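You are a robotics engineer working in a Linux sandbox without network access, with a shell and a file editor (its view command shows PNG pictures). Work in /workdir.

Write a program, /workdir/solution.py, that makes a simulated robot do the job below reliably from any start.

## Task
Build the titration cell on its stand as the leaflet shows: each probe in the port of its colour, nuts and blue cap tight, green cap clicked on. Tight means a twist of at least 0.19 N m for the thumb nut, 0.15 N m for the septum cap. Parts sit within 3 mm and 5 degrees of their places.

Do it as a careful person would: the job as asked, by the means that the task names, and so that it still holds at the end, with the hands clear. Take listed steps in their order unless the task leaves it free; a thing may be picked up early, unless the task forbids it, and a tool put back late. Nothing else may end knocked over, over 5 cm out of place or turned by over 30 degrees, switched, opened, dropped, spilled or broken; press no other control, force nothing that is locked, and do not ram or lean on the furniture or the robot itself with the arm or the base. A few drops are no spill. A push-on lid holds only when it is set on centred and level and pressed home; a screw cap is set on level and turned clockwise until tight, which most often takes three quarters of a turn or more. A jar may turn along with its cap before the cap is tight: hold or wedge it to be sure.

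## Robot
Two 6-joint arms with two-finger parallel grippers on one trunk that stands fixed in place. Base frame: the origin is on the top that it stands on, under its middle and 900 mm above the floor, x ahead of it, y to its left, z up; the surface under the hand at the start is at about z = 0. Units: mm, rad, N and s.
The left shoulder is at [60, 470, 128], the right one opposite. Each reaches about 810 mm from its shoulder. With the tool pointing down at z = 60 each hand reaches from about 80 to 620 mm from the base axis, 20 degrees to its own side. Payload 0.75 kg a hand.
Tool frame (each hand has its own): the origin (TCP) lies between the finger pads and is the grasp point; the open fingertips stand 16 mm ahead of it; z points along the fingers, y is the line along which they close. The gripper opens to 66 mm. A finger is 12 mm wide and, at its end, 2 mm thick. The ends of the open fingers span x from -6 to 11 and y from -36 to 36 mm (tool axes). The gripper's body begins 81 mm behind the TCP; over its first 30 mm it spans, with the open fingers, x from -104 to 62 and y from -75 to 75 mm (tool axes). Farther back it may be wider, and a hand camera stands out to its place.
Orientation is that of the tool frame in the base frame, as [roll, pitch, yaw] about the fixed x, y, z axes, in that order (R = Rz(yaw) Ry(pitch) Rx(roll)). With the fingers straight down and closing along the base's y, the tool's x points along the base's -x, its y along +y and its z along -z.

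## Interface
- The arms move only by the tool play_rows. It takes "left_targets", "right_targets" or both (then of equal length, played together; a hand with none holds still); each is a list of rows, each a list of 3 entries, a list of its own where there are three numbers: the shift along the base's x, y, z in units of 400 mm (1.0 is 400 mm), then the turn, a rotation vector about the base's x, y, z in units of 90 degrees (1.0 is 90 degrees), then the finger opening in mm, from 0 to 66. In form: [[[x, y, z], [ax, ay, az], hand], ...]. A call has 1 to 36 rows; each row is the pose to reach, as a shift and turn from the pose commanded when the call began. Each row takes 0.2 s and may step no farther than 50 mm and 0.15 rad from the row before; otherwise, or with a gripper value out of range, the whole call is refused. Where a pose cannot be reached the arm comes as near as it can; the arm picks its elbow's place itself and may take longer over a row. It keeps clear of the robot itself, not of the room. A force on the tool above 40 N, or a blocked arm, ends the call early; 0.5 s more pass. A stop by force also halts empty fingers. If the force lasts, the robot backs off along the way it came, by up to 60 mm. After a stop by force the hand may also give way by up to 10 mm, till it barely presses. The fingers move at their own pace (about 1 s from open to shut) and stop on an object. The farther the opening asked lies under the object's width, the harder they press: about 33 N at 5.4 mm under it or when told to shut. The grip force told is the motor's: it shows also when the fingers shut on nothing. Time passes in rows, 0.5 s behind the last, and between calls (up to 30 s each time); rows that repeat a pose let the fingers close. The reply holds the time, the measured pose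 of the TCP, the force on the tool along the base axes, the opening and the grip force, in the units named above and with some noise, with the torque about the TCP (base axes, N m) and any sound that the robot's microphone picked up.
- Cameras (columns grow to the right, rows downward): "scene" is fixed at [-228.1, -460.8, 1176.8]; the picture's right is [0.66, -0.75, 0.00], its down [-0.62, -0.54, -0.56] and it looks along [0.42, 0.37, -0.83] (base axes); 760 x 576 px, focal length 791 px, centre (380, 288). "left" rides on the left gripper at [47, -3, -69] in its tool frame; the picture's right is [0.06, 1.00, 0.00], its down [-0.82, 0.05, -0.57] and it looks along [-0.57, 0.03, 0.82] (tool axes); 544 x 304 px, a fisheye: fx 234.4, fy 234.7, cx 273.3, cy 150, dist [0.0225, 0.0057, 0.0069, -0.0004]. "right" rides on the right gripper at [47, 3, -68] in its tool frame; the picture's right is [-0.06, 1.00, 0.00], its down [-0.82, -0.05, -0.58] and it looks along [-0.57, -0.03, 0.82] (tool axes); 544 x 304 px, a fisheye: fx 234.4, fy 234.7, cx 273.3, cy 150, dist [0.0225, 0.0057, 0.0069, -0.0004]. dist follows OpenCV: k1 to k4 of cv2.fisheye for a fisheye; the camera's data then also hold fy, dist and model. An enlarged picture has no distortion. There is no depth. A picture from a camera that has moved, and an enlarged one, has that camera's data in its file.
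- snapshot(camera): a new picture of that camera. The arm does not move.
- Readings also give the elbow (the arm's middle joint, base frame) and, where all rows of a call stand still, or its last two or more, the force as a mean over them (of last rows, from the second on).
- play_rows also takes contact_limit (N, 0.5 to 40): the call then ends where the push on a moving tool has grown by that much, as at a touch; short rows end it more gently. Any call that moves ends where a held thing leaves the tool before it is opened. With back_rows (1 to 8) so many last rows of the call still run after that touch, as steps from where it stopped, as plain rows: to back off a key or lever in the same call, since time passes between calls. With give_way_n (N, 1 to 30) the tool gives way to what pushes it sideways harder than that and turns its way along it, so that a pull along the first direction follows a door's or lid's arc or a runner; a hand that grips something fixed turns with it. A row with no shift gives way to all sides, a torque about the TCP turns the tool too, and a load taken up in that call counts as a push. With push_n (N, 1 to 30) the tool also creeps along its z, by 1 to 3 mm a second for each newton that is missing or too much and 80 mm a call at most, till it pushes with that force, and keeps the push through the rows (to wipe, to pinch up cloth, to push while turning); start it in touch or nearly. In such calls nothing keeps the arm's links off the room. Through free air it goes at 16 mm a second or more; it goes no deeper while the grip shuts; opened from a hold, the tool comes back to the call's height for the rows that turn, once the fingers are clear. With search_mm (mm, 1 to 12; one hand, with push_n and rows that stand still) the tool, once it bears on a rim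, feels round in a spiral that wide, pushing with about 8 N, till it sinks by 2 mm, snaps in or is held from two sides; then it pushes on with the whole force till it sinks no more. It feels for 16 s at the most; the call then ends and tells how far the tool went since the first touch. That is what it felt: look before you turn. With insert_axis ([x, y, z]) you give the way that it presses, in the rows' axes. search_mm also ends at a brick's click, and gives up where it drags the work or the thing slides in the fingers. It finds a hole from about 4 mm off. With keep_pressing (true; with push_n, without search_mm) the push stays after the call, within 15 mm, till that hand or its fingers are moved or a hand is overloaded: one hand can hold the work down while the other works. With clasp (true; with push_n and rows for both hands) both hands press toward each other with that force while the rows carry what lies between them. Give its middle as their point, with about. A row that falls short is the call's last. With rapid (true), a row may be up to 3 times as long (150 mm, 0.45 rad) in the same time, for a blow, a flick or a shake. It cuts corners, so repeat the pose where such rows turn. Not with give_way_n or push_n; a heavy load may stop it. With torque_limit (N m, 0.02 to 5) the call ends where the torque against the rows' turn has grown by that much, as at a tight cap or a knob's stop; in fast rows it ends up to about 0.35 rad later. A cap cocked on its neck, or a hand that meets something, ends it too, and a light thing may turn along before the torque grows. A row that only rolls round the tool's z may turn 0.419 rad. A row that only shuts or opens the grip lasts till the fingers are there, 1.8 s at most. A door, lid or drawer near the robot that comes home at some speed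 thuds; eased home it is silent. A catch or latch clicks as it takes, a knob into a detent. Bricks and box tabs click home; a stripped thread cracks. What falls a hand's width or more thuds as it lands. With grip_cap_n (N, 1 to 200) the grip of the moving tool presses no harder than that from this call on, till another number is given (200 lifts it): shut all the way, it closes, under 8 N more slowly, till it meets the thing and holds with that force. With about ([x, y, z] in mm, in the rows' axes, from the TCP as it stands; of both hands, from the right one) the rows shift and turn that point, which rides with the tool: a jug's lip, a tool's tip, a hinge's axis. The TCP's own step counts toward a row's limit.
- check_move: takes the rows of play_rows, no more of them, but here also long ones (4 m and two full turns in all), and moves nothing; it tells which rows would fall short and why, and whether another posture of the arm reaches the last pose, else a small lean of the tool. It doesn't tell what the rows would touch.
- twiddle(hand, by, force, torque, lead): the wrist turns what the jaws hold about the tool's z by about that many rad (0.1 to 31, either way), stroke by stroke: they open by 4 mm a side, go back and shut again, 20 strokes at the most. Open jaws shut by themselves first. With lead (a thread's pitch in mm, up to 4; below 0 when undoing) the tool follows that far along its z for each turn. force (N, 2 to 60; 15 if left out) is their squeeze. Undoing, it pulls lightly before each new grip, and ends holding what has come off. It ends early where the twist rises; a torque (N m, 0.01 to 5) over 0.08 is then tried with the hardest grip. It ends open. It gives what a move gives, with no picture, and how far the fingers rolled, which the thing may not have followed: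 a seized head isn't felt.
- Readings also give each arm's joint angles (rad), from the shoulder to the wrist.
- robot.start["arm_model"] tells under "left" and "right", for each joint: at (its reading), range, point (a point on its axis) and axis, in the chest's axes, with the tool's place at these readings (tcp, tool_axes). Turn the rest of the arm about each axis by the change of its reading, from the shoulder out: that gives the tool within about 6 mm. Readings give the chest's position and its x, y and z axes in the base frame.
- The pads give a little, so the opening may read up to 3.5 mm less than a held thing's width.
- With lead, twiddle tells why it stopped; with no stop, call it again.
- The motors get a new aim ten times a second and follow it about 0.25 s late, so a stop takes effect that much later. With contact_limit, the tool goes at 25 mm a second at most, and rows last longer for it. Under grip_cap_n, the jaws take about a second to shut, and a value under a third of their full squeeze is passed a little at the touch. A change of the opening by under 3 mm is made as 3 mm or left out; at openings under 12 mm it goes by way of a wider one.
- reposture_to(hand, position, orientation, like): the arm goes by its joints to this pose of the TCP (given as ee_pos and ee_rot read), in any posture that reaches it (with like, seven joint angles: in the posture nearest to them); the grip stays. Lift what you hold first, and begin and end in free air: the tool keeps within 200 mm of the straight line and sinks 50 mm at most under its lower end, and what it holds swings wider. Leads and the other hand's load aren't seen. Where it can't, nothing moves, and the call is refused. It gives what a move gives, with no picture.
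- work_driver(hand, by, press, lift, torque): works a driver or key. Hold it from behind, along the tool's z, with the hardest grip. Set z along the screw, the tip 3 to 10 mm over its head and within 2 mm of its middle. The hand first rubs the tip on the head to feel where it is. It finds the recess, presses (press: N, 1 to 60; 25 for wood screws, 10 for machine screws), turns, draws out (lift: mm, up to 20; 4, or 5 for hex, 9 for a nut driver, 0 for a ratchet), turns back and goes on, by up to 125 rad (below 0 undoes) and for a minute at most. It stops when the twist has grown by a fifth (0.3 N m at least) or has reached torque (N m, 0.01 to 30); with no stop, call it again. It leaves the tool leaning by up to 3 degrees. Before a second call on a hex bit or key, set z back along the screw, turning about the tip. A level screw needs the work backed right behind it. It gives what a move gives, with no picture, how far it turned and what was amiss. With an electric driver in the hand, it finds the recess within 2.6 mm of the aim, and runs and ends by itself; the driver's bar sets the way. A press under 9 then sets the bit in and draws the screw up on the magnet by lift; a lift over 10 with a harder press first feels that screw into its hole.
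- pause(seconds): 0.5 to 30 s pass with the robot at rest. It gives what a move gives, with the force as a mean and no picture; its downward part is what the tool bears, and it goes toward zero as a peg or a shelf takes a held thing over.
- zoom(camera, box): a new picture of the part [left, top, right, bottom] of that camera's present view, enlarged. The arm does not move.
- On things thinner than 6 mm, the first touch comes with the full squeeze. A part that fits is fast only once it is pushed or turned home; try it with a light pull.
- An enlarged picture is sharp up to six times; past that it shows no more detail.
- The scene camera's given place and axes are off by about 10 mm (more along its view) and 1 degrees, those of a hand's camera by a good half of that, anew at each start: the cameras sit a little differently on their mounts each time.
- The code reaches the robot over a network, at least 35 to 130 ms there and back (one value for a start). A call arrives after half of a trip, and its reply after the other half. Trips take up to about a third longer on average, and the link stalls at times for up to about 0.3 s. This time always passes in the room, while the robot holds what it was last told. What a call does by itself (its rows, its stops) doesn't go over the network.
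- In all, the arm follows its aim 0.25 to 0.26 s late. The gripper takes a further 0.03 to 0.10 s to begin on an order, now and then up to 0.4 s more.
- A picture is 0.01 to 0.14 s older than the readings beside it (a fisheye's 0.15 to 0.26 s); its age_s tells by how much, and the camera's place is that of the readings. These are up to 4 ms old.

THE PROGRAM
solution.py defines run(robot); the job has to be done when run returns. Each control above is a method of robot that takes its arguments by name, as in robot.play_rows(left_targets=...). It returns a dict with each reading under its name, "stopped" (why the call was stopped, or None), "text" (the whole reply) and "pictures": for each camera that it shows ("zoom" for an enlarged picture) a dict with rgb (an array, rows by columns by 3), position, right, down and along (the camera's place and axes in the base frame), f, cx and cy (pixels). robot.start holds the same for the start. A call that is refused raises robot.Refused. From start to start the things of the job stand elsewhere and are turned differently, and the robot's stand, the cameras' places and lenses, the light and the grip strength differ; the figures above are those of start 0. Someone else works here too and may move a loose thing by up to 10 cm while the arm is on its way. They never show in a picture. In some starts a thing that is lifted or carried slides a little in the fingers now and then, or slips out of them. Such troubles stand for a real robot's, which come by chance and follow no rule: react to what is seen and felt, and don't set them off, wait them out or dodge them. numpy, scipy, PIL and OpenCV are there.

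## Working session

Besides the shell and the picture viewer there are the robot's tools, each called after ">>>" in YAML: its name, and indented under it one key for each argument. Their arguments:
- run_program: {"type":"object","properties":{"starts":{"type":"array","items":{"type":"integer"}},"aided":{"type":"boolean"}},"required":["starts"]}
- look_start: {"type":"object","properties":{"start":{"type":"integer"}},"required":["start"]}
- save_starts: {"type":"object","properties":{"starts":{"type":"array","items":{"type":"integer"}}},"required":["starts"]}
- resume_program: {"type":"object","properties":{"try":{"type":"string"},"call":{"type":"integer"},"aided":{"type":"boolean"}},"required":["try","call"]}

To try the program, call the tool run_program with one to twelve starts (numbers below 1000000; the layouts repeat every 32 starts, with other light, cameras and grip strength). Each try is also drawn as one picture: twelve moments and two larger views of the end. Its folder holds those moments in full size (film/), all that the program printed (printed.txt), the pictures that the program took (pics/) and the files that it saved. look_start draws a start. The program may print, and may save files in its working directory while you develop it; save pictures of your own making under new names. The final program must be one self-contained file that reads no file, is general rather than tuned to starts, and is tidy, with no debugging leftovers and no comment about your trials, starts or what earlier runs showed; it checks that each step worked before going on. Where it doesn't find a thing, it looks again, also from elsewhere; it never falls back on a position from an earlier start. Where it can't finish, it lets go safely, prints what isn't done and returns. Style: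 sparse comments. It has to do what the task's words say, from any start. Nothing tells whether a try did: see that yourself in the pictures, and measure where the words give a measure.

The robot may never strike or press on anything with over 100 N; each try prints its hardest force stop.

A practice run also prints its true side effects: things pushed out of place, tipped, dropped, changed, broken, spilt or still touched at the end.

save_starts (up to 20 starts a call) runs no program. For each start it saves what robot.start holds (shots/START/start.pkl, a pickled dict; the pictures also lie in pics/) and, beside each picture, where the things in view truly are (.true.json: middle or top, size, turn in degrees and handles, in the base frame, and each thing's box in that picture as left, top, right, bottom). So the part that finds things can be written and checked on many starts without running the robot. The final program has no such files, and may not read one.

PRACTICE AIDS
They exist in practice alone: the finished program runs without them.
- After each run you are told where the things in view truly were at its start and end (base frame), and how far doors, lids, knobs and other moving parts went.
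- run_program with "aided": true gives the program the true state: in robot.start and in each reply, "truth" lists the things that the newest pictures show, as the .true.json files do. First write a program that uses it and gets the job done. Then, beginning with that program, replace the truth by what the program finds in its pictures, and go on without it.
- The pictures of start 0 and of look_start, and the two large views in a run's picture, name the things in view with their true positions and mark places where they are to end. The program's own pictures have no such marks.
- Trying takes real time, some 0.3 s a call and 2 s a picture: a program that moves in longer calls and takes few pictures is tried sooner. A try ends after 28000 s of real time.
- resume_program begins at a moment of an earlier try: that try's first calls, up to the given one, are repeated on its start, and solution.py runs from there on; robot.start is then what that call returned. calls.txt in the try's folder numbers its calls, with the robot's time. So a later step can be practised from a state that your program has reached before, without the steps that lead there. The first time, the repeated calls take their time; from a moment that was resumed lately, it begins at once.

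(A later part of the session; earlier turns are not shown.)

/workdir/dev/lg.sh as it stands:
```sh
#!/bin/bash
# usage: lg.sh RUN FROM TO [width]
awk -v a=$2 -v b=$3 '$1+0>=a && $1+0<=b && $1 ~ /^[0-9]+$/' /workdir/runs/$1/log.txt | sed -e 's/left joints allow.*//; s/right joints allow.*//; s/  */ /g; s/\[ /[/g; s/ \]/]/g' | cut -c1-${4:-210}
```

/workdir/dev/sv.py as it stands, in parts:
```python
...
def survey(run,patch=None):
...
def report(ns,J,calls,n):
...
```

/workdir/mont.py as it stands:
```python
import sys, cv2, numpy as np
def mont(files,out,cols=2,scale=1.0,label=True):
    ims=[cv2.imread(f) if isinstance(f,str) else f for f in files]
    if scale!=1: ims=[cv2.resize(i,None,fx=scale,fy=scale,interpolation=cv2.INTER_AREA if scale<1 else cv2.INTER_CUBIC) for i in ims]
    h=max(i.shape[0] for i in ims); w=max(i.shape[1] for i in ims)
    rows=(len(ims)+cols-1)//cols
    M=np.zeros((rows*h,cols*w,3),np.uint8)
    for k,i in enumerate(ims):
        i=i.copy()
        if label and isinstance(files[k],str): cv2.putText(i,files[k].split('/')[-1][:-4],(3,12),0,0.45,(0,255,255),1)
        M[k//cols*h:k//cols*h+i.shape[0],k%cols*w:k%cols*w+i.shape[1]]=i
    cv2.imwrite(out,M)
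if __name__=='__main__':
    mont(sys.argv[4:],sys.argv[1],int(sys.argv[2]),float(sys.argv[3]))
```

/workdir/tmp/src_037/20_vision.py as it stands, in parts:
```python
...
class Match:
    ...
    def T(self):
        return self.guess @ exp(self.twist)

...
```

View /workdir/runs/037_start82/film.png

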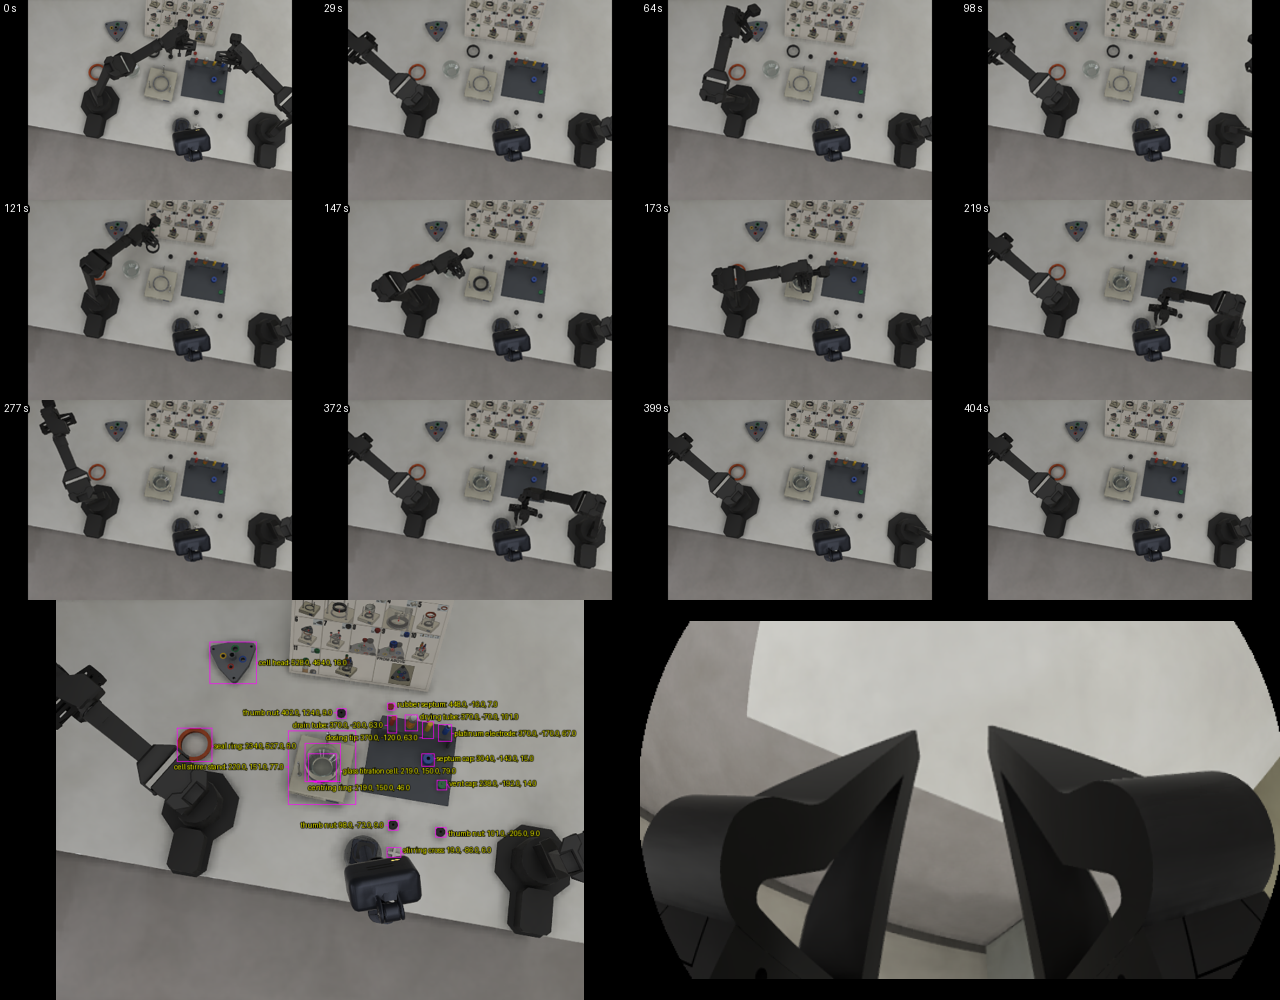

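```bash
cd /workdir; bash dev/lg.sh 037_start82 91 110 220; ls runs/037_start82/ov | head -80 | tr '\n' ' '; bash dev/lg.sh 037_start76 1 39 260 | grep -v " \. "; bash dev/lg.sh 037_start76 258 293 260
```

```text
 91 # s f2883 rack96/0 nut100/0 stan73/0
 91 glass true [219. 150. 79.] tilt0 z[38.0, 120.0] est-true [1.9 -3.3 -1.2] | stand e [1.9 -3.5 0.2]
 91 ended [(True, False), (False, False)] [0.02 0.12 63.6 0.81 -0.97 -0.61]
 91 STEP cross real 210 cpu 19
 91 PICK cross right slope 40 [20. -89. 6.]
 92 . play l 27 t179 p [301.1 594.3 300.7] F [3.9 2. 1.7] Mz 0.03 q-0.04 w 11.60 0.10 
 93 . play l 15 t183 p [173.2 680.2 315.8] F [2. 2.9 2.7] Mz -0.04 q-0.02 w 11.60 0.10 
 94 . play r 25 t188 p [371.1 -450.2 233.3] F [0.3 0. 2.8] Mz 0.03 q-0.85 w 23.60 0.10 
 95 . play r 22 t193 p [196.9 -126.2 136.] F [1.4 0.2 2.3] Mz 0.13 q-1.77 w 23.60 0.00 
 96 . play r 15 t197 p [37.6 -86.1 95.4] F [0.6 -0.3 2.9] Mz 0.09 q-2.13 w 23.60 0.00 
 97 # r f511 fing87/0 cros57/1
 97 cross true [19. -86. 6.] tilt0 z[0.0, 12.0] est-true [1.2 -2.8 -0.2] | stand e [2.1 -3.5 0.2]
 98 . play r 8 t199 p [37.1 -88. 42.3] F [-0.4 0.8 1.8] Mz 0.13 q-2.24 w 23.60 0.00 
 99 # r f585 fing97/0 cros44/0!(96)
 99 cross true [19. -86. 6.] tilt0 z[0.0, 12.0] est-true [1.2 -2.8 -0.2] | stand e [2.1 -3.5 0.2]
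100 # r f277 fing97/0 nut52/2!(22) cros26/10!(87)
100 cross true [19. -86. 6.] tilt0 z[0.0, 12.0] est-true [1.2 -2.8 -0.2] | stand e [2.1 -3.5 0.2]
101 # r f219 fing97/0 nut86/3 cros27/3!(81)
101 cross true [19. -86. 6.] tilt0 z[0.0, 12.0] est-true [1.5 -2.7 -0.3] | stand e [2.1 -3.4 0.2]
102 # s f3502
102 cross true [19. -86. 6.] tilt0 z[0.0, 12.0] est-true [1.5 -2.7 -0.3] | stand e [2.1 -3.4 0.2]
102 FIND cross
103 # s f2242 stan86/0!(6)
103 RECOVER cross False
104 . play r 11 t203 p [35.2 -90.3 95.9] F [0. 0. -4.3] Mz -0.09 q-2.13 w 23.60 0.10 
105 . play r 22 t208 p [164.9 -52.7 346.8] F [0.8 1. -3.4] Mz 0.02 q-0.21 w 23.60 0.00 
106 # r f260 fing100/0 rack93/1 drai100/0 seal100/1 dryi83/1 nut100/1 nut100/0 sept95/0 stan78/4 glas85/1
106 RECOVER cross False
107 . play r 15 t212 p [174.9 -194.2 330.6] F [2. 4.5 3.1] Mz -0.01 q-1.49 w 23.60 0.20 
108 # r f260 fing95/0 rack97/3 elec100/0 drai100/0 dosi100/0 dryi80/0 blue92/1 gree100/0 nut100/0 nut100/0 sept100/5!(13) stan84/4 glas65/0
108 RECOVER cross False
108 found cross [21.06 -89.23 5.74] true [19. -86. 6.] tilt0 z[0.0, 12.0] est-true [2.1 -3.2 -0.3]
108 trouble the cross was not where it had been
108 PICK cross right slope 45 [21. -89. 6.]
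109 . play r 17 t216 p [38.9 -87. 96.4] F [-0.4 -0.9 1.] Mz 0.04 q-2.19 w 23.60 0.20 
110 # r f491 fing85/0 cros60/0
110 cross true [19. -86. 6.] tilt0 z[0.0, 12.0] est-true [2. -3.3 -0.3] | stand e [1.9 -3.5 0.3]
007.jpg 008.jpg 009.jpg 010.jpg 011.jpg 013.jpg 015.jpg 017.jpg 019.jpg 021.jpg 023.jpg 027.jpg 029.jpg 031.jpg 033.jpg 035.jpg 037.jpg 040.jpg 042.jpg 044.jpg 049.jpg 051.jpg 053.jpg 055.jpg 056.jpg 066.jpg 067.jpg 069.jpg 071.jpg 076.jpg 078.jpg 080.jpg 082.jpg 083.jpg 090.jpg 091.jpg 097.jpg 099.jpg 100.jpg 101.jpg 102.jpg 103.jpg 106.jpg 108.jpg 110.jpg 112.jpg 113.jpg 114.jpg 115.jpg 116.jpg 119.jpg 121.jpg 124.jpg 127.jpg 129.jpg 131.jpg 133.jpg 134.jpg 135.jpg 136.jpg 139.jpg 145.jpg 147.jpg 148.jpg 149.jpg 150.jpg 151.jpg 154.jpg 157.jpg 160.jpg 162.jpg 164.jpg 167.jpg 168.jpg 169.jpg 170.jpg 173.jpg 179.jpg 181.jpg 182.jpg  6 # s f791
 6 found head [592.12 403.05 16.] true [567. 393. 16.] tilt0 z[0.0, 32.0] est-true [25.1 10. -0.]
 6 found seal ring [245.27 492.44 6.01] true [239. 475. 6.] tilt0 z[0.0, 12.0] est-true [6.3 17.4 0.]
 6 found centring ring [371.4 306.61 8.] true [366. 289. 8.] tilt0 z[0.0, 16.0] est-true [5.4 17.6 0.]
 6 found glass [93.15 140.12 40.66] true [89. 126. 41.] tilt0 z[0.0, 82.0] est-true [4.1 14.1 -0.3]
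 6 found blue cap [390.7 -398.07 10.6] true [384. -407. 11.] tilt0 z[0.0, 21.0] est-true [6.7 8.9 -0.4]
 6 found septum [199.02 -181.25 7.] true [194. -191. 7.] tilt0 z[0.0, 14.0] est-true [5. 9.7 -0.]
 6 found nut [209.33 -267.38 8.5] true [205. -277. 9.] tilt0 z[0.0, 17.0] est-true [4.3 9.6 -0.5]
 6 found cross [453.62 196.96 5.75] true [450. 181. 6.] tilt0 z[0.0, 12.0] est-true [3.6 16. -0.3]
 7 # s f1582
 8 # s f1582 blue100/0 nut90/0 sept99/0 glas49/1
 9 # s f1582 head100/0 seal98/0 cent99/0 cros84/0
 10 # s f1582 cent100/0 sept100/0 glas47/0!(100) cros86/2
 12 # l f260 fing94/5 head86/1 seal88/2 cent83/0
 12 found nut [792.84 -165.45 8.5] true [381. -144. 13.] tilt0 z[4.0, 21.0] est-true [411.8 -21.4 -4.5]
 14 # l f260 fing82/0 head90/2
 16 # l f260 fing100/0 head88/1 seal92/0 cent89/1 cros92/0
 18 # l f260 fing98/0 head81/1 blue95/0 nut57/7 cros93/0
 18 found rack [343.38 -191.27 37.29] 
 18 found green cap [479.09 10.13 9.49] true [483. 10. 10.] tilt0 z[0.0, 19.0] est-true [-3.9 0.1 -0.5]
 18 found nut [850.64 35.25 8.49] true [381. -144. 13.] tilt0 z[4.0, 21.0] est-true [469.6 179.2 -4.5]
 20 # l f260 fing78/0 rack99/3 elec85/0 drai100/0 dosi100/0 dryi78/0 blue94/1 gree100/0 nut100/1 nut45/2!(100) sept100/0
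 22 # l f260 fing100/0 rack84/2 cent85/0 glas64/1 cros100/0
 22 found stand [274.82 43.4 76.59] true [279. 44. 77.] tilt0 z[0.0, 153.0] est-true [-4.2 -0.6 -0.4]
 26 # r f260 fing92/4 rack98/2 blue92/3 nut100/0 nut2/0!(100) nut18/1!(100) sept91/0 stan47/0!(5)
 28 # r f260 fing95/0 nut5/0!(100) nut14/0!(100)
 30 # r f260 fing100/0 rack97/1 elec97/0 drai100/1 dosi100/0 dryi74/0 blue100/2 nut97/1 sept100/0 stan93/6!(6)
 32 # r f260 fing99/0 rack96/1 head69/0 elec88/1 drai100/0 dosi100/1 dryi70/0 cent94/0 gree88/1 nut1/0!(100) nut28/3!(100) stan75/8 cros44/0!(100)
 32 found nut [781.4 462.78 8.5] true [381. -144. 13.] tilt0 z[4.0, 21.0] est-true [400.4 606.8 -4.5]
 34 # r f260 fing78/0 rack97/0 head71/1 seal87/0 cent97/2 gree94/0 stan62/0 glas47/0!(100) cros57/1
 34 found nut [851.18 118.53 8.5] true [381. -144. 13.] tilt0 z[4.0, 21.0] est-true [470.2 262.5 -4.5]
 36 # r f260 fing99/0 rack100/1 cent94/0 nut94/0 sept100/0 stan70/4 glas80/0
 39 # s f791 rack100/0 head99/0 elec88/0 drai100/1 dosi100/0 seal100/0 dryi81/1 cent100/0 blue100/0 nut93/1 sept98/0 stan50/0!(12) glas55/1 cros89/3
 39 STEP centring ring real 127 cpu 19
 39 PICK centring ring left slope 12 [362. 291. 8.]
258 . play l 9 t477 p [341.5 53.6 202.4] F [-4.5 5.8 -4.1] Mz 0.01 q-2.61 w 34.80 0.00 
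259 # s f2043 rack98/0 head82/0 elec100/0 drai100/2 dosi100/1 dryi88/1 blue100/1 sept100/2 stan61/1
259 nut true [345. 56. 148.] tilt0 z[140.0, 157.0] est-true [-4.8 0.4 0.2] | stand e [-4.7 -0.6 0.7]
260 # l f219 fing92/0 rack100/1 head96/1 gree91/1 nut87/2 sept100/0 stan72/0
260 nut true [345. 56. 148.] tilt0 z[140.0, 157.0] est-true [-4.8 0.4 -0.5] | stand e [-4.8 -0.5 0.7]
260 STEP nut real 586 cpu 29
261 # s f791 rack100/0 head84/0 elec87/0 drai100/0 dosi100/0 dryi85/0 blue100/0 nut0/0!(100) nut37/2!(100) sept98/0 stan52/0
261 nut true [345. 56. 148.] tilt0 z[140.0, 157.0] est-true [-4.8 0.4 -0.5] | stand e [-4.8 -0.5 0.7]
262 # s f1883 nut1/0!(100) nut25/1!(100)
262 nut true [345. 56. 148.] tilt0 z[140.0, 157.0] est-true [-4.8 0.4 -0.5] | stand e [-4.8 -0.5 0.7]
263 # s f2290 nut1/0!(57) nut28/2!(100)
263 nut true [345. 56. 148.] tilt0 z[140.0, 157.0] est-true [-4.8 0.4 -0.5] | stand e [-4.8 -0.5 0.7]
263 trouble no arm can bring the nut to its place
264 # s f791 rack100/0 head84/0 elec85/0 drai100/0 dosi100/0 dryi85/0 blue100/0 nut1/0!(100) nut37/1!(100) sept99/0 stan54/0
264 nut true [345. 56. 148.] tilt0 z[140.0, 157.0] est-true [-4.8 0.3 -0.5] | stand e [-4.8 -0.6 0.7]
265 # s f1883 nut2/0!(100) nut24/1!(100)
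265 nut true [345. 56. 148.] tilt0 z[140.0, 157.0] est-true [-4.8 0.3 -0.5] | stand e [-4.8 -0.6 0.7]
266 # s f2290 nut5/2!(43) nut22/1!(100)
266 nut true [345. 56. 148.] tilt0 z[140.0, 157.0] est-true [-4.8 0.3 -0.5] | stand e [-4.8 -0.6 0.7]
266 trouble no arm can bring the nut to its place
267 # s f791 rack100/0 head83/0 elec85/0 drai100/0 dosi100/0 dryi85/0 blue100/0 nut0/0!(100) nut37/0!(100) sept98/0 stan56/0
267 nut true [345. 56. 148.] tilt0 z[140.0, 157.0] est-true [-4.8 0.3 -0.5] | stand e [-4.8 -0.6 0.7]
268 # s f1883 nut1/0!(100) nut26/1!(100)
268 nut true [345. 56. 148.] tilt0 z[140.0, 157.0] est-true [-4.8 0.3 -0.5] | stand e [-4.8 -0.6 0.7]
269 # s f2290 nut4/2!(44) nut24/1!(100)
269 nut true [345. 56. 148.] tilt0 z[140.0, 157.0] est-true [-4.8 0.3 -0.5] | stand e [-4.8 -0.6 0.7]
269 trouble no arm can bring the nut to its place
270 # s f791 rack100/0 head83/0 elec87/0 drai100/0 dosi100/0 dryi85/0 blue100/0 nut2/0!(100) nut37/0!(100) sept98/0 stan56/0
270 nut true [345. 56. 148.] tilt0 z[140.0, 157.0] est-true [-4.8 0.3 -0.5] | stand e [-4.7 -0.6 0.7]
271 # s f1883 nut1/0!(100) nut35/23!(100)
271 nut true [345. 56. 148.] tilt0 z[140.0, 157.0] est-true [-4.8 0.3 -0.5] | stand e [-4.7 -0.6 0.7]
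272 # s f2290 nut1/0!(57) nut25/0!(100)
272 nut true [345. 56. 148.] tilt0 z[140.0, 157.0] est-true [-4.8 0.3 -0.5] | stand e [-4.7 -0.6 0.7]
272 trouble no arm can bring the nut to its place
273 # s f791 rack100/0 head83/0 elec87/0 drai100/0 dosi100/0 dryi85/0 blue100/0 nut1/0!(100) nut46/20!(100) sept98/0 stan54/0
273 nut true [345. 56. 148.] tilt0 z[140.0, 157.0] est-true [-4.8 0.3 -0.5] | stand e [-4.7 -0.6 0.7]
274 # s f1883 nut1/0!(100) nut33/20!(100)
274 nut true [345. 56. 148.] tilt0 z[140.0, 157.0] est-true [-4.8 0.3 -0.5] | stand e [-4.7 -0.6 0.7]
275 # s f2290 nut6/2!(44) nut35/20!(100)
275 nut true [345. 56. 148.] tilt0 z[140.0, 157.0] est-true [-4.8 0.3 -0.5] | stand e [-4.7 -0.6 0.7]
275 trouble no arm can bring the nut to its place
276 # s f791 rack100/0 head83/0 elec86/0 drai100/0 dosi100/0 dryi86/0 blue100/0 nut1/0!(100) nut45/16!(100) sept98/0 stan56/0
276 nut true [345. 56. 148.] tilt0 z[140.0, 157.0] est-true [-4.7 0.3 -0.5] | stand e [-4.7 -0.6 0.7]
277 # s f1883 nut1/0!(100) nut31/16!(100)
277 nut true [345. 56. 148.] tilt0 z[140.0, 157.0] est-true [-4.7 0.3 -0.5] | stand e [-4.7 -0.6 0.7]
278 # s f2290 nut1/0!(57) nut32/18!(100)
278 nut true [345. 56. 148.] tilt0 z[140.0, 157.0] est-true [-4.7 0.3 -0.5] | stand e [-4.7 -0.6 0.7]
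278 trouble no arm can bring the nut to its place
279 # s f791 rack100/0 head84/0 elec86/0 drai100/0 dosi100/0 dryi86/0 blue100/0 nut0/0!(100) nut62/15!(100) sept98/0 stan54/0
279 nut true [345. 56. 148.] tilt0 z[140.0, 157.0] est-true [-4.7 0.2 -0.5] | stand e [-4.7 -0.7 0.7]
280 # s f1883 nut1/0!(100) nut32/15!(100)
280 nut true [345. 56. 148.] tilt0 z[140.0, 157.0] est-true [-4.7 0.2 -0.5] | stand e [-4.7 -0.7 0.7]
281 # s f2290 nut4/2!(43) nut33/16!(100)
281 nut true [345. 56. 148.] tilt0 z[140.0, 157.0] est-true [-4.7 0.2 -0.5] | stand e [-4.7 -0.7 0.7]
281 trouble no arm can bring the nut to its place
282 # s f791 rack100/0 head84/0 elec86/0 drai100/0 dosi100/0 dryi86/0 blue99/0 nut1/0!(100) nut55/12!(100) sept97/0 stan56/0
282 nut true [345. 56. 148.] tilt0 z[140.0, 157.0] est-true [-4.7 0.2 -0.5] | stand e [-4.7 -0.7 0.7]
283 # s f1883 nut1/0!(100) nut27/13!(100)
283 nut true [345. 56. 148.] tilt0 z[140.0, 157.0] est-true [-4.7 0.2 -0.5] | stand e [-4.7 -0.7 0.7]
284 # s f2290 nut5/2!(44) nut31/14!(100)
284 nut true [345. 56. 148.] tilt0 z[140.0, 157.0] est-true [-4.7 0.2 -0.5] | stand e [-4.7 -0.7 0.7]
284 trouble no arm can bring the nut to its place
285 # s f791 rack100/0 head84/0 elec86/0 drai100/0 dosi100/0 dryi85/0 blue99/0 nut2/0!(100) nut57/12!(100) sept99/0 stan56/0
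285 nut true [345. 56. 148.] tilt0 z[140.0, 157.0] est-true [-4.7 0.2 -0.5] | stand e [-4.7 -0.7 0.7]
286 # s f1883 nut1/0!(100) nut29/12!(100)
286 nut true [345. 56. 148.] tilt0 z[140.0, 157.0] est-true [-4.7 0.2 -0.5] | stand e [-4.7 -0.7 0.7]
287 # s f2290 nut0/0!(57) nut32/12!(100)
287 nut true [345. 56. 148.] tilt0 z[140.0, 157.0] est-true [-4.7 0.2 -0.5] | stand e [-4.7 -0.7 0.7]
287 trouble no arm can bring the nut to its place
288 # s f791 rack100/0 head84/0 elec86/0 drai100/0 dosi100/0 dryi85/0 blue100/0 nut0/0!(100) nut58/11!(100) sept98/0 stan56/0
288 nut true [345. 56. 148.] tilt0 z[140.0, 157.0] est-true [-4.7 0.2 -0.5] | stand e [-4.7 -0.7 0.7]
289 # s f1883 nut1/0!(100) nut31/10!(100)
289 nut true [345. 56. 148.] tilt0 z[140.0, 157.0] est-true [-4.7 0.2 -0.5] | stand e [-4.7 -0.7 0.7]
290 # s f2290 nut3/2!(44) nut31/11!(100)
290 nut true [345. 56. 148.] tilt0 z[140.0, 157.0] est-true [-4.7 0.2 -0.5] | stand e [-4.7 -0.7 0.7]
290 trouble no arm can bring the nut to its place
290 trouble no arm can bring the nut to its place
290 SKIPPED nut no arm can bring the nut to its place
291 . play l 24 t491 p [464.4 387.1 271.1] F [7.6 -0.9 3.4] Mz -0.03 q-1.61 w 34.80 0.00 
292 . play l 20 t496 p [323.8 635.3 309.] F [5.4 3.3 3.2] Mz 0.01 q-0.62 w 34.80 0.10 
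293 . play l 17 t500 p [183.7 681.2 315.6] F [1.8 2.1 0.7] Mz -0.01 q0.01 w 34.80 0.10 
```

```bash
cd /workdir; python mont.py tmp/m.png 3 0.6 runs/037_start82/ov/097.jpg runs/037_start82/ov/099.jpg runs/037_start82/ov/100.jpg runs/037_start82/ov/110.jpg runs/037_start82/ov/112.jpg runs/037_start82/ov/108.jpg; python mont.py tmp/m2.png 3 0.7 runs/037_start76/ov/006.jpg runs/037_start76/ov/012.jpg runs/037_start76/ov/018.jpg runs/037_start76/ov/032.jpg runs/037_start76/ov/034.jpg runs/037_start76/ov/008.jpg; ls dev; ls runs/037_start82/pics | head
```

```text
a5.py
a6.py
base0.py
build.py
c1.pkl
c1.py
c2.py
c3.pkl
c3.py
cl.py
coll.pkl
coll.py
cross.py
d1.py
d2.py
d3.py
d4.py
d4pose.py
dims.py
dry.py
e.py
e1.py
e2.py
e3.py
e4.py
e5.py
e6.py
e7.py
e8.py
exp_cap.py
f1.py
fl.py
g1.py
g2.py
g3.py
g4.pkl
g4.py
g5.py
g6.py
gl.py
guard.pkl
h1.py
h2.py
h3.py
hx.py
k1.py
lay.py
lay2.py
lg.sh
lib.py
log.py
m0.py
m1.py
m2.py
m3.py
p1.py
p2.py
p3.py
p4.py
p5.py
p6.py
p7.py
pv.py
q1.py
rp.py
rx.py
scenecams.pkl
slides.py
sm.sh
stack.py
sub.py
sv.py
t1.py
t10.py
t2.py
t3.py
t4.py
t5.py
t6.py
t7.py
t8.py
t9.py
torq.py
tq2.py
tz.py
v1.py
v2.py
v3.py
vis0.py
worlds.pkl
worlds.py
x1.pkl
x1.py
x2.py
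x3.py
x4.py
y1.py
y2.py
000_left.json
000_left.png
000_right.json
000_right.png
000_scene.json
000_scene.png
009_scene.json
009_scene.png
010_zoom.json
010_zoom.png
```

View /workdir/tmp/m.png

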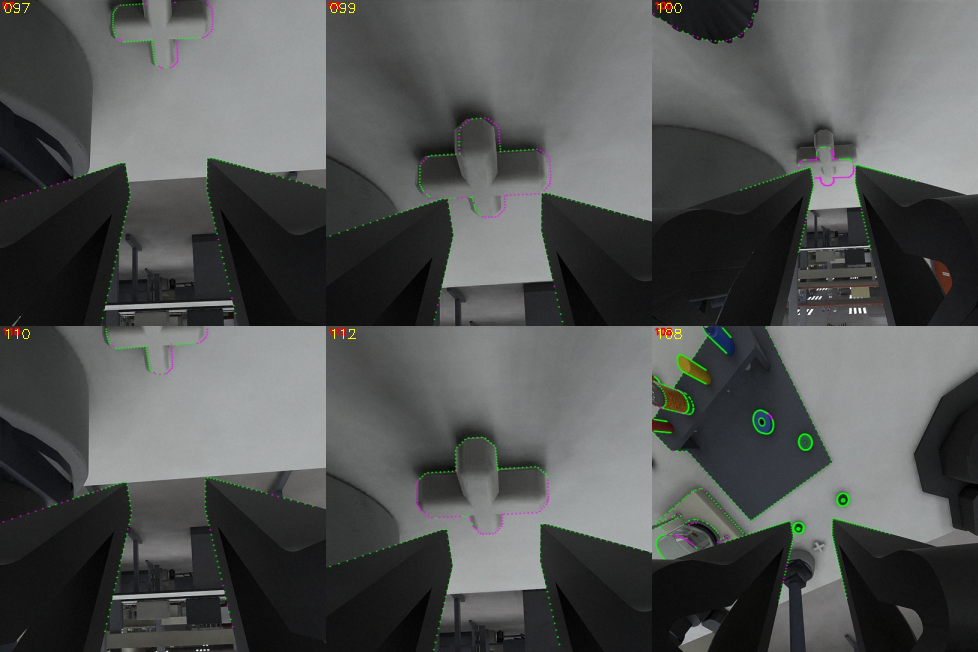

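View /workdir/tmp/m2.png

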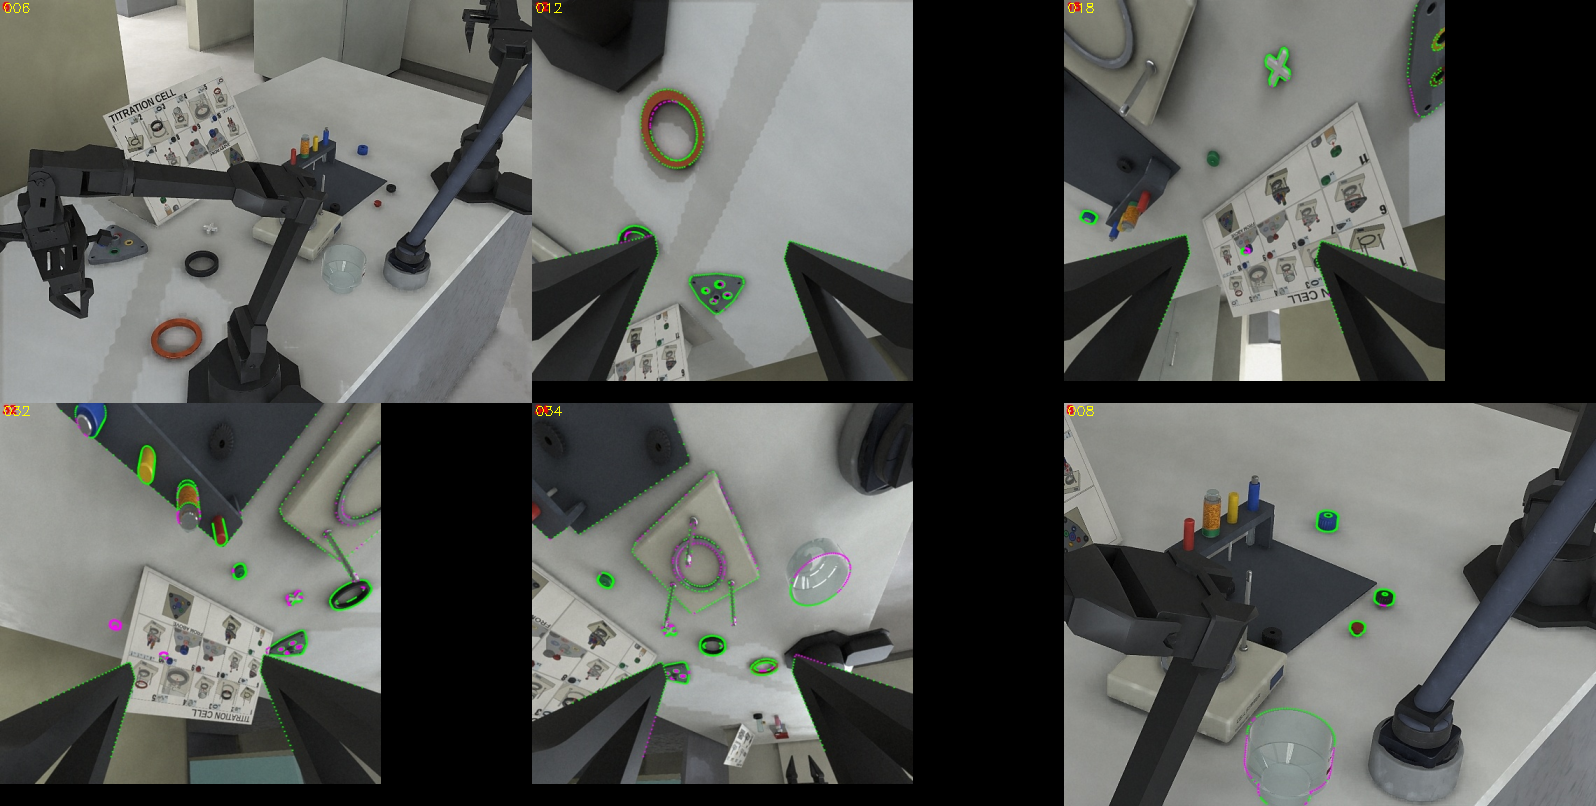

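```bash
cd /workdir/dev; cat lib.py; echo ------; cat sv.py; echo ------; cat rp.py; echo -----; cat pv.py; ls ../runs | tr '\n' ' '; ls ../shots | tr '\n' ' '
```

```text
import glob,pickle,sys,json,time,os
sys.path.insert(0,'/workdir')
from mont import mont
for _f in sorted(glob.glob('/workdir/src/[0-8]*.py')): exec(compile(open(_f).read(),_f,'exec'))
np.set_printoptions(suppress=True, precision=2, linewidth=170)
NAMES={'cell stirrer stand':'stand','centring ring':'centring ring','glass titration cell':'glass','stirring cross':'cross','seal ring':'seal ring','cell head':'head','rubber septum':'septum','drying tube':'drying tube','platinum electrode':'electrode','dosing tip':'dosing tip','drain tube':'drain tube','thumb nut':'nut','septum cap':'blue cap','vent cap':'green cap','probe holder':'rack'}
def true_pose(t):
    T=pose([*t['centre'][:2],t['centre'][2]-t['size'][2]/2 if t['tilt'] else t['foot_top_z'][0]],EZ*t['yaw']*DEG)
    if t['name']=='cell head': T=T@pose([0,-11.5,0])
    return T
def dec(rec):
    d=dict(rec); d['rgb']=cv2.imdecode(rec['png'],1)[...,::-1].copy(); return d
def overlay(rgb,ms,k=1,crop=None,size=360):
    img=np.ascontiguousarray(rgb[...,::-1]); o=np.zeros(2)
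    if crop is not None:
        uv=crop.picture.project(crop.T,crop.points,crop.normals)[0]; c=(uv.min(0)+uv.max(0))/2; h=np.ptp(uv,axis=0).max()*.62+4
        k=size/2/h; o=c-h
        img=cv2.warpAffine(img,np.array([[k,0,-k*o[0]],[0,k,-k*o[1]]]),(size,size),flags=cv2.INTER_CUBIC)
    elif k!=1: img=cv2.warpAffine(img,np.array([[k,0,0],[0,k,0.]]),(int(img.shape[1]*k),int(img.shape[0]*k)),flags=cv2.INTER_CUBIC)
    for m in ms:
        if m.count<12 or not hasattr(m,'fits') or len(m.fits)!=len(m.points): continue
        uv=m.picture.project(m.T,m.points,m.normals)[0]
        for u,f in zip((uv-o)*k,m.fits):
            if (abs(u)<5000).all(): cv2.circle(img,tuple(int(x) for x in np.round(u*16)),12,(0,255,0) if f>.5 else (255,0,255),-1,cv2.LINE_AA,4)
    return img
def myq(h,q): return np.array(q)[[0,1,3,4,5,6]]*SIGNS[h]
def rec_q(r):
    T=np.eye(4); T[:3,:3]=r['R']; T[:3,3]=r['p']; return follow(r['hand'],myq(r['hand'],r['q']),T)
def wire(img,W,shape,T,col=(0,255,255),k=1):
    back=inv(W.camera.T)@T
    for s in shape.solids:
        P=carry(back,s.corners)
        if P[:,2].min()<5: continue
        h=cv2.convexHull((W.picture.pixel(P)*k*16).clip(-1e6,1e6).astype(np.int32)); cv2.polylines(img,[h],True,col,1,cv2.LINE_AA,4)
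    return img
def draw_world(W,rgb,ms=(),k=1):
    img=overlay(rgb,ms,k)
    for sh,T in W.fixtures(): wire(img,W,sh,T,k=k)
    for l in W.limbs.values():
        if l.side==W.source: continue
        for sh,T in l.bodies()+[(finger_shapes(round(l.width)),l.tool.T)]: wire(img,W,sh,T,(255,200,0),k=k)
    return img
def errors(W,truth):
    out={}
    for t in W.things:
        c=[true_pose(u) for u in truth if NAMES[u['name']]==t.kind]
        if not c: continue
        if not t.known: out.setdefault(t.kind,[]).append(None); continue
        T=min(c,key=lambda T:norm(T[:3,3]-t.T[:3,3])); y=0
        if t.shape.turn: y=((yaw_of(t.T)-yaw_of(T)+t.shape.turn/2)%t.shape.turn-t.shape.turn/2)/DEG
        out.setdefault(t.kind,[]).append(np.r_[t.T[:3,3]-T[:3,3],y])
    return out
def top_view(W,k=.33,extra=()):
    img=np.full((int(1000*k),int(1500*k),3),235,np.uint8)
    px=lambda P:np.c_[(750-P[:,1])*k,(900-P[:,0])*k]
    for sh,T in W.fixtures()+[(t.shape,t.T) for t in sorted(W.things,key=lambda t:-t.shape.radius) if t.known]+list(extra):
        for s in (sh.solids[:1] if sh is MAST else sh.solids):
            c=(120,120,120) if s.colour is None else tuple(float(v) for v in np.clip(130+unit(s.colour)[::-1]*130,0,255))
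            cv2.polylines(img,[cv2.convexHull((px(carry(T,s.corners))*16).astype(np.int32))],True,c,1,cv2.LINE_AA,4)
    for h in SIDES:
        for r in (480,600): cv2.circle(img,tuple(int(v) for v in px(shoulder(h)[None])[0]),int(r*k),(200,170,170),1,cv2.LINE_AA)
    return img
------
"""Replays the fixed part of the survey of runs with the present src."""
import sys,types,os,tempfile,glob,pickle,subprocess
from rp import *
def code():
    parts=[open(f).read() for f in sorted(glob.glob('/workdir/src/[0-9]*.py'))]+[open('/workdir/dev/log.py').read()]
    mod=types.ModuleType('solution'); sys.modules['solution']=mod; exec(compile('\n\n'.join(parts),'solution','exec'),mod.__dict__); return mod.__dict__
def survey(run,patch=None):
    calls,pics=files(run); os.chdir(tempfile.mkdtemp()); ns=code(); D=ns['D']
    if patch: patch(ns)
    start=dict(calls[0][2]); start['pictures']={c:picture('/workdir/runs/%s/pics/000_%s.png'%(run,c)) for c in('scene','left','right')}
    cur=[0]
    class R:
        Refused=type('Refused',(Exception,),{})
        def __getattr__(s,name):
            def f(**k):
                if name=='play_rows':
                    if cur[0]>=40: raise End
                    if calls[cur[0]][0]==name: cur[0]+=1
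                    return dict(calls[cur[0]-1][2])
                while calls[cur[0]][0]=='play_rows': cur[0]+=1
                cur[0]+=1; n=cur[0]; c=calls[n-1]
                if n>41 or c[0]!=name or c[1].get('box')!=k.get('box'): raise End
                rep=dict(c[2]); rep['pictures']={'zoom' if name=='zoom' else k['camera']:picture(pics[n])}; return rep
            return f
    r=R(); r.start=start; J=ns['Job'](ns['Proxy'](r))
    try: J.survey()
    except End: pass
    return ns,J,calls,cur[0]
def report(ns,J,calls,n):
    T=[]
    for c in calls[:60]:
        for u in c[2].get('truth') or []:
            if not any(v['name']==u['name'] and np.hypot(*np.subtract(v['centre'],u['centre'])[:2])<5 for v in T): T.append(u)
    o=[]
    for th in J.world.things:
        c=[u for u in T if ns['NAMES'].get(u['name'])==th.kind]
        if not th.known: o.append('UNKNOWN:'+th.kind); continue
        if not c: continue
        u=min(c,key=lambda u:np.linalg.norm(th.middle-u['centre'])); d=np.linalg.norm((th.middle-u['centre'])[:2])
        if d>(25 if th.kind=='head' else 12): o.append('OFF:%s %.0f'%(th.kind,d))
        if th.kind in('stand','head'): o.append('%s %s'%(th.kind,th.votes.round(1)))
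    return n,' '.join(o)
if __name__=='__main__':
    for run in sys.argv[1:]:
        vals=[]
        def patch(ns):
            M=ns['Match']; old=M.is_coloured
            def ic(self):
                uv,normals,scale,_=self.lay_out(); i=np.median(self.picture.sample(uv-normals*3*np.median(scale)),axis=0)
                if self.score>.7: vals.append(round(float(np.ptp(i)/(.3*i.mean()+6)),1))
                return old(self)
            M.is_coloured=ic
        print(run,*report(*survey(run,patch)),sorted(set(vals)),flush=True)
------
"""Offline replay of a run folder with its own solution.py, from a checkpoint."""
import pickle,json,glob,os,sys,cv2,numpy as np,tempfile,types
sys.path.insert(0,'/workdir')
from mont import mont
class End(BaseException): pass
def files(run):
    folder='/workdir/runs/'+run; calls=pickle.load(open(folder+'/calls.pkl','rb'))
    fs=sorted([f for f in glob.glob(folder+'/pics/*.png') if int(os.path.basename(f).split('_')[0])>0],key=lambda f:int(os.path.basename(f).split('_')[0]))
    idx=[n for n,c in enumerate(calls,1) if c[0] in('zoom','snapshot')]
    assert len(fs)==len(idx),(len(fs),len(idx))
    return calls,dict(zip(idx,fs))
def picture(f):
    d=json.load(open(f[:-4]+'.json')); d['rgb']=cv2.imread(f)[...,::-1].copy(); return d
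def replay(run,ck,hook,upto=10**9,patch=None):
    """hook(ns,job,n) is called before each call n+1, that is after call n has been digested."""
    folder='/workdir/runs/'+run; calls,pics=files(run); os.chdir(tempfile.mkdtemp())
    mod=types.ModuleType('solution'); sys.modules['solution']=mod; ns=mod.__dict__
    exec(compile(open(folder+'/solution.py').read(),'solution','exec'),ns); ns['_save']=lambda J:None
    if patch: patch(ns)
    D=ns['D']; D.n=ck; box={}
    class R:
        start={'truth':[]}; Refused=type('Refused',(Exception,),{})
        def __getattr__(s,name):
            def f(**k):
                n=D.n; hook(ns,box['J'],n-1)
                if n>min(upto,len(calls)): raise End
                c=calls[n-1]; assert c[0]==name,(n,name,c[0]); rep=dict(c[2])
                if n in pics: rep['pictures']={'zoom' if name=='zoom' else k['camera']:picture(pics[n])}
                return rep
            return f
    box['J']=ns['load_job']('%s/ck_%03d.pkl'%(folder,ck),ns['Proxy'](R()))
    try: getattr(box['J'],'work',box['J'].build)()
    except End: pass
    return ns,box['J']
-----
import sys,re,textwrap,copy
from rp import *
src=open('/workdir/src/35_world.py').read()
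rec=textwrap.dedent(src[src.index('    def recover('):src.index('    def find_leaflet')])
job=open('/workdir/src/50_job.py').read(); piv=job[job.index('PIVOTS ='):job.index('class Hands')]
def test(run,ck,at):
    def hook(ns,J,n):
        if n==at:
            exec(rec+piv,ns); W=J.world; th=[a.held for a in J.arms.values() if a.held][0]
            import time; t0=time.time(); print('before',ns['tru'](th),ns['angle_between'](th.T[:3,2],ns['EZ'])*57)
            r=ns['recover'](W,th,[(th.parent,p@th.local) for p in ns['PIVOTS']],ns['spread'](4,5*(th.shape.turn>0),4,3))
            print(run,at,r,ns['tru'](th),ns['angle_between'](th.T[:3,2],ns['EZ'])*57,'%.2fs'%(time.time()-t0))
    replay(run,ck,hook,at+1)
test('036_start50',140,150)
test('036_start50',140,176)
test('036_start50',239,251)
002_start0 003_start2 004_start2 005_start1 005_start10 005_start6 005_start7 006_start14 006_start18 006_start5 006_start6 007_start10 007_start9 008_start0 008_start1 008_start10 008_start12 008_start15 008_start16 008_start17 008_start2 008_start3 008_start4 008_start7 008_start8 009_start1 009_start18 009_start8 009_start9 010_start1 010_start8 010_start9 011_start1 011_start12 011_start8 012_start1 012_start12 012_start3 012_start8 013_start8 014_start8 015_start8 016_start10 016_start12 016_start16 016_start8 017_start10 018_start14 018_start16 018_start17 018_start19 018_start2 018_start8 019_start17 020_start17 021_start17 022_start14 022_start17 022_start19 022_start8 023_start8 024_start8 025_start15 025_start17 025_start19 025_start3 025_start4 025_start7 026_start13 027_start13 028_start15 029_start15 030_start15 031_start15 032_start0 032_start14 032_start15 032_start17 032_start3 032_start4 033_start1 033_start10 033_start11 033_start12 033_start13 033_start15 033_start18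 033_start36 033_start5 033_start6 033_start7 033_start9 034_start5 035_start5 036_start11 036_start16 036_start19 036_start2 036_start35 036_start37 036_start42 036_start46 036_start47 036_start49 036_start50 036_start8 037_start64 037_start65 037_start67 037_start68 037_start70 037_start71 037_start73 037_start76 037_start77 037_start79 037_start81 037_start82 0 1 10 11 12 13 14 15 16 17 18 19 2 3 4 5 6 7 8 9 
```

```bash
cd /workdir/dev; cat > s1.py <<'E'
from sv import *
import cv2
def patch(ns):
    W=ns['World']; old=W.find_leaflet
    def fl(self):
        old(self); print('leaflet',None if self.leaflet is None else (self.leaflet[:2,3].round(),round(ns['yaw_of'](self.leaflet)*57)),round(float(self.leaflet_score),2))
    W.find_leaflet=fl
    od=W.discover
    def disc(self,thing,*a):
        if thing.kind!='nut': return od(self,thing,*a)
        M=ns['Match']; seen=[]
        class MM(M):
            def __init__(s,*a): M.__init__(s,*a); seen.append(s)
        ns['Match']=MM; r=od(self,thing,*a); ns['Match']=M
        print(ns['D'].n,self.source,[((self.camera.T@m.T)[:2,3].round().astype(int).tolist(),round(float(m.score),2),round(float(m.shown),2)) for m in seen if m.score],r)
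        return r
    W.discover=disc
print(report(*survey('037_start76',patch)))
E
python s1.py
```

```text
leaflet None 0.45
6 scene [([213, -276], 0.96, 1.0), ([822, -172], 0.55, 1.0), ([885, -135], 0.66, 1.0), ([892, -254], 0.55, 1.0), ([890, -231], 0.54, 1.0), ([768, -208], 0.66, 1.0)] True
6 scene [([816, -163], 0.46, 1.0), ([887, -137], 0.66, 1.0), ([884, -150], 0.61, 1.0), ([893, -234], 0.53, 1.0), ([897, -259], 0.55, 1.0), ([763, -202], 0.66, 1.0)] False
6 scene [([816, -163], 0.46, 1.0), ([887, -137], 0.66, 1.0), ([884, -150], 0.61, 1.0), ([893, -234], 0.53, 1.0), ([897, -259], 0.55, 1.0), ([763, -202], 0.66, 1.0)] False
7 scene [([768, -216], 0.47, 1.0), ([829, -180], 0.4, 1.0), ([884, -228], 0.53, 1.0), ([876, -128], 0.55, 1.0), ([898, -261], 0.47, 1.0), ([536, -412], 0.4, 0.57)] False
7 scene [([768, -216], 0.47, 1.0), ([829, -180], 0.4, 1.0), ([884, -228], 0.53, 1.0), ([876, -128], 0.55, 1.0), ([898, -261], 0.47, 1.0), ([536, -412], 0.4, 0.57)] False
8 scene [([759, -208], 0.51, 0.76), ([434, -292], 0.38, 1.0), ([529, -284], 0.7, 1.0), ([532, -407], 0.22, 1.0), ([243, -274], 0.23, 1.0), ([490, -376], 0.42, 1.0)] False
8 scene [([759, -208], 0.51, 0.76), ([434, -292], 0.38, 1.0), ([529, -284], 0.7, 1.0), ([532, -407], 0.22, 1.0), ([243, -274], 0.23, 1.0), ([490, -376], 0.42, 1.0)] False
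9 scene [([432, 579], 0.48, 0.45), ([473, 586], 0.23, 0.59), ([458, 584], 0.25, 0.54), ([477, 591], 0.23, 0.62), ([572, 291], 0.19, 1.0), ([604, 275], 0.21, 1.0)] False
9 scene [([432, 579], 0.48, 0.45), ([473, 586], 0.23, 0.59), ([458, 584], 0.25, 0.54), ([477, 591], 0.23, 0.62), ([572, 291], 0.19, 1.0), ([604, 275], 0.21, 1.0)] False
10 scene [([210, -23], 0.1, 0.49), ([185, -160], 0.19, 0.93), ([198, 12], 0.21, 0.66), ([198, 3], 0.24, 0.57), ([315, 164], 0.25, 0.9), ([419, 211], 0.22, 1.0)] False
10 scene [([210, -23], 0.1, 0.49), ([185, -160], 0.19, 0.93), ([198, 12], 0.21, 0.66), ([198, 3], 0.24, 0.57), ([315, 164], 0.25, 0.9), ([419, 211], 0.22, 1.0)] False
12 left [([636, 45], 0.55, 1.0), ([682, 111], 0.67, 1.0), ([788, 74], 0.56, 1.0), ([793, -166], 0.8, 0.49), ([823, 40], 0.35, 1.0), ([784, 79], 0.53, 1.0)] True
12 left [([636, 45], 0.55, 1.0), ([788, 74], 0.55, 1.0), ([681, 111], 0.66, 1.0), ([822, 40], 0.33, 1.0), ([652, 18], 0.44, 1.0), ([628, 181], 0.45, 1.0)] False
14 left [([731, 120], 0.45, 1.0), ([919, -131], 0.59, 1.0), ([795, 45], 0.5, 1.0), ([795, 23], 0.38, 1.0), ([653, 137], 0.35, 1.0), ([790, -88], 0.57, 1.0)] False
16 left [([638, 76], 0.44, 1.0), ([642, 85], 0.45, 1.0), ([616, 83], 0.56, 1.0), ([664, 62], 0.31, 0.77), ([593, 81], 0.44, 1.0), ([604, 101], 0.39, 1.0)] False
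18 left [([859, 32], 0.88, 1.0), ([872, -106], 0.68, 1.0), ([781, -138], 0.54, 1.0), ([849, 167], 0.48, 1.0), ([798, -269], 0.5, 1.0), ([866, -234], 0.54, 1.0)] True
28 right [([749, 54], 0.51, 0.6), ([714, 7], 0.52, 0.74), ([757, 43], 0.32, 0.93), ([614, -151], 0.19, 1.0), ([704, -85], 0.32, 1.0), ([588, -155], 0.27, 1.0)] False
30 right [([378, -143], 0.68, 1.0), ([597, -79], 0.4, 1.0), ([598, -79], 0.4, 1.0), ([616, -65], 0.31, 1.0), ([593, -40], 0.39, 0.51), ([629, -57], 0.43, 0.92)] False
32 right [([878, 76], 0.63, 1.0), ([773, 449], 0.74, 1.0), ([853, 346], 0.69, 1.0), ([882, 222], 0.68, 1.0), ([787, 81], 0.68, 1.0), ([771, 71], 0.59, 1.0)] True
32 right [([878, 76], 0.63, 1.0), ([854, 346], 0.69, 1.0), ([883, 222], 0.68, 1.0), ([787, 81], 0.68, 1.0), ([771, 71], 0.59, 1.0), ([668, 306], 0.66, 1.0)] False
34 right [([705, 257], 0.53, 1.0), ([630, 264], 0.46, 1.0), ([205, 481], 0.37, 0.88), ([847, 117], 0.79, 1.0), ([372, -143], 0.53, 0.92), ([861, 139], 0.54, 1.0)] True
leaflet (array([180., 434.]), 110) 0.44
(39, 'stand [ 1.  -0.4 -0.6 -0.7] head [ 2.3 -1.  -1. ] OFF:nut 726 OFF:nut 538')
```

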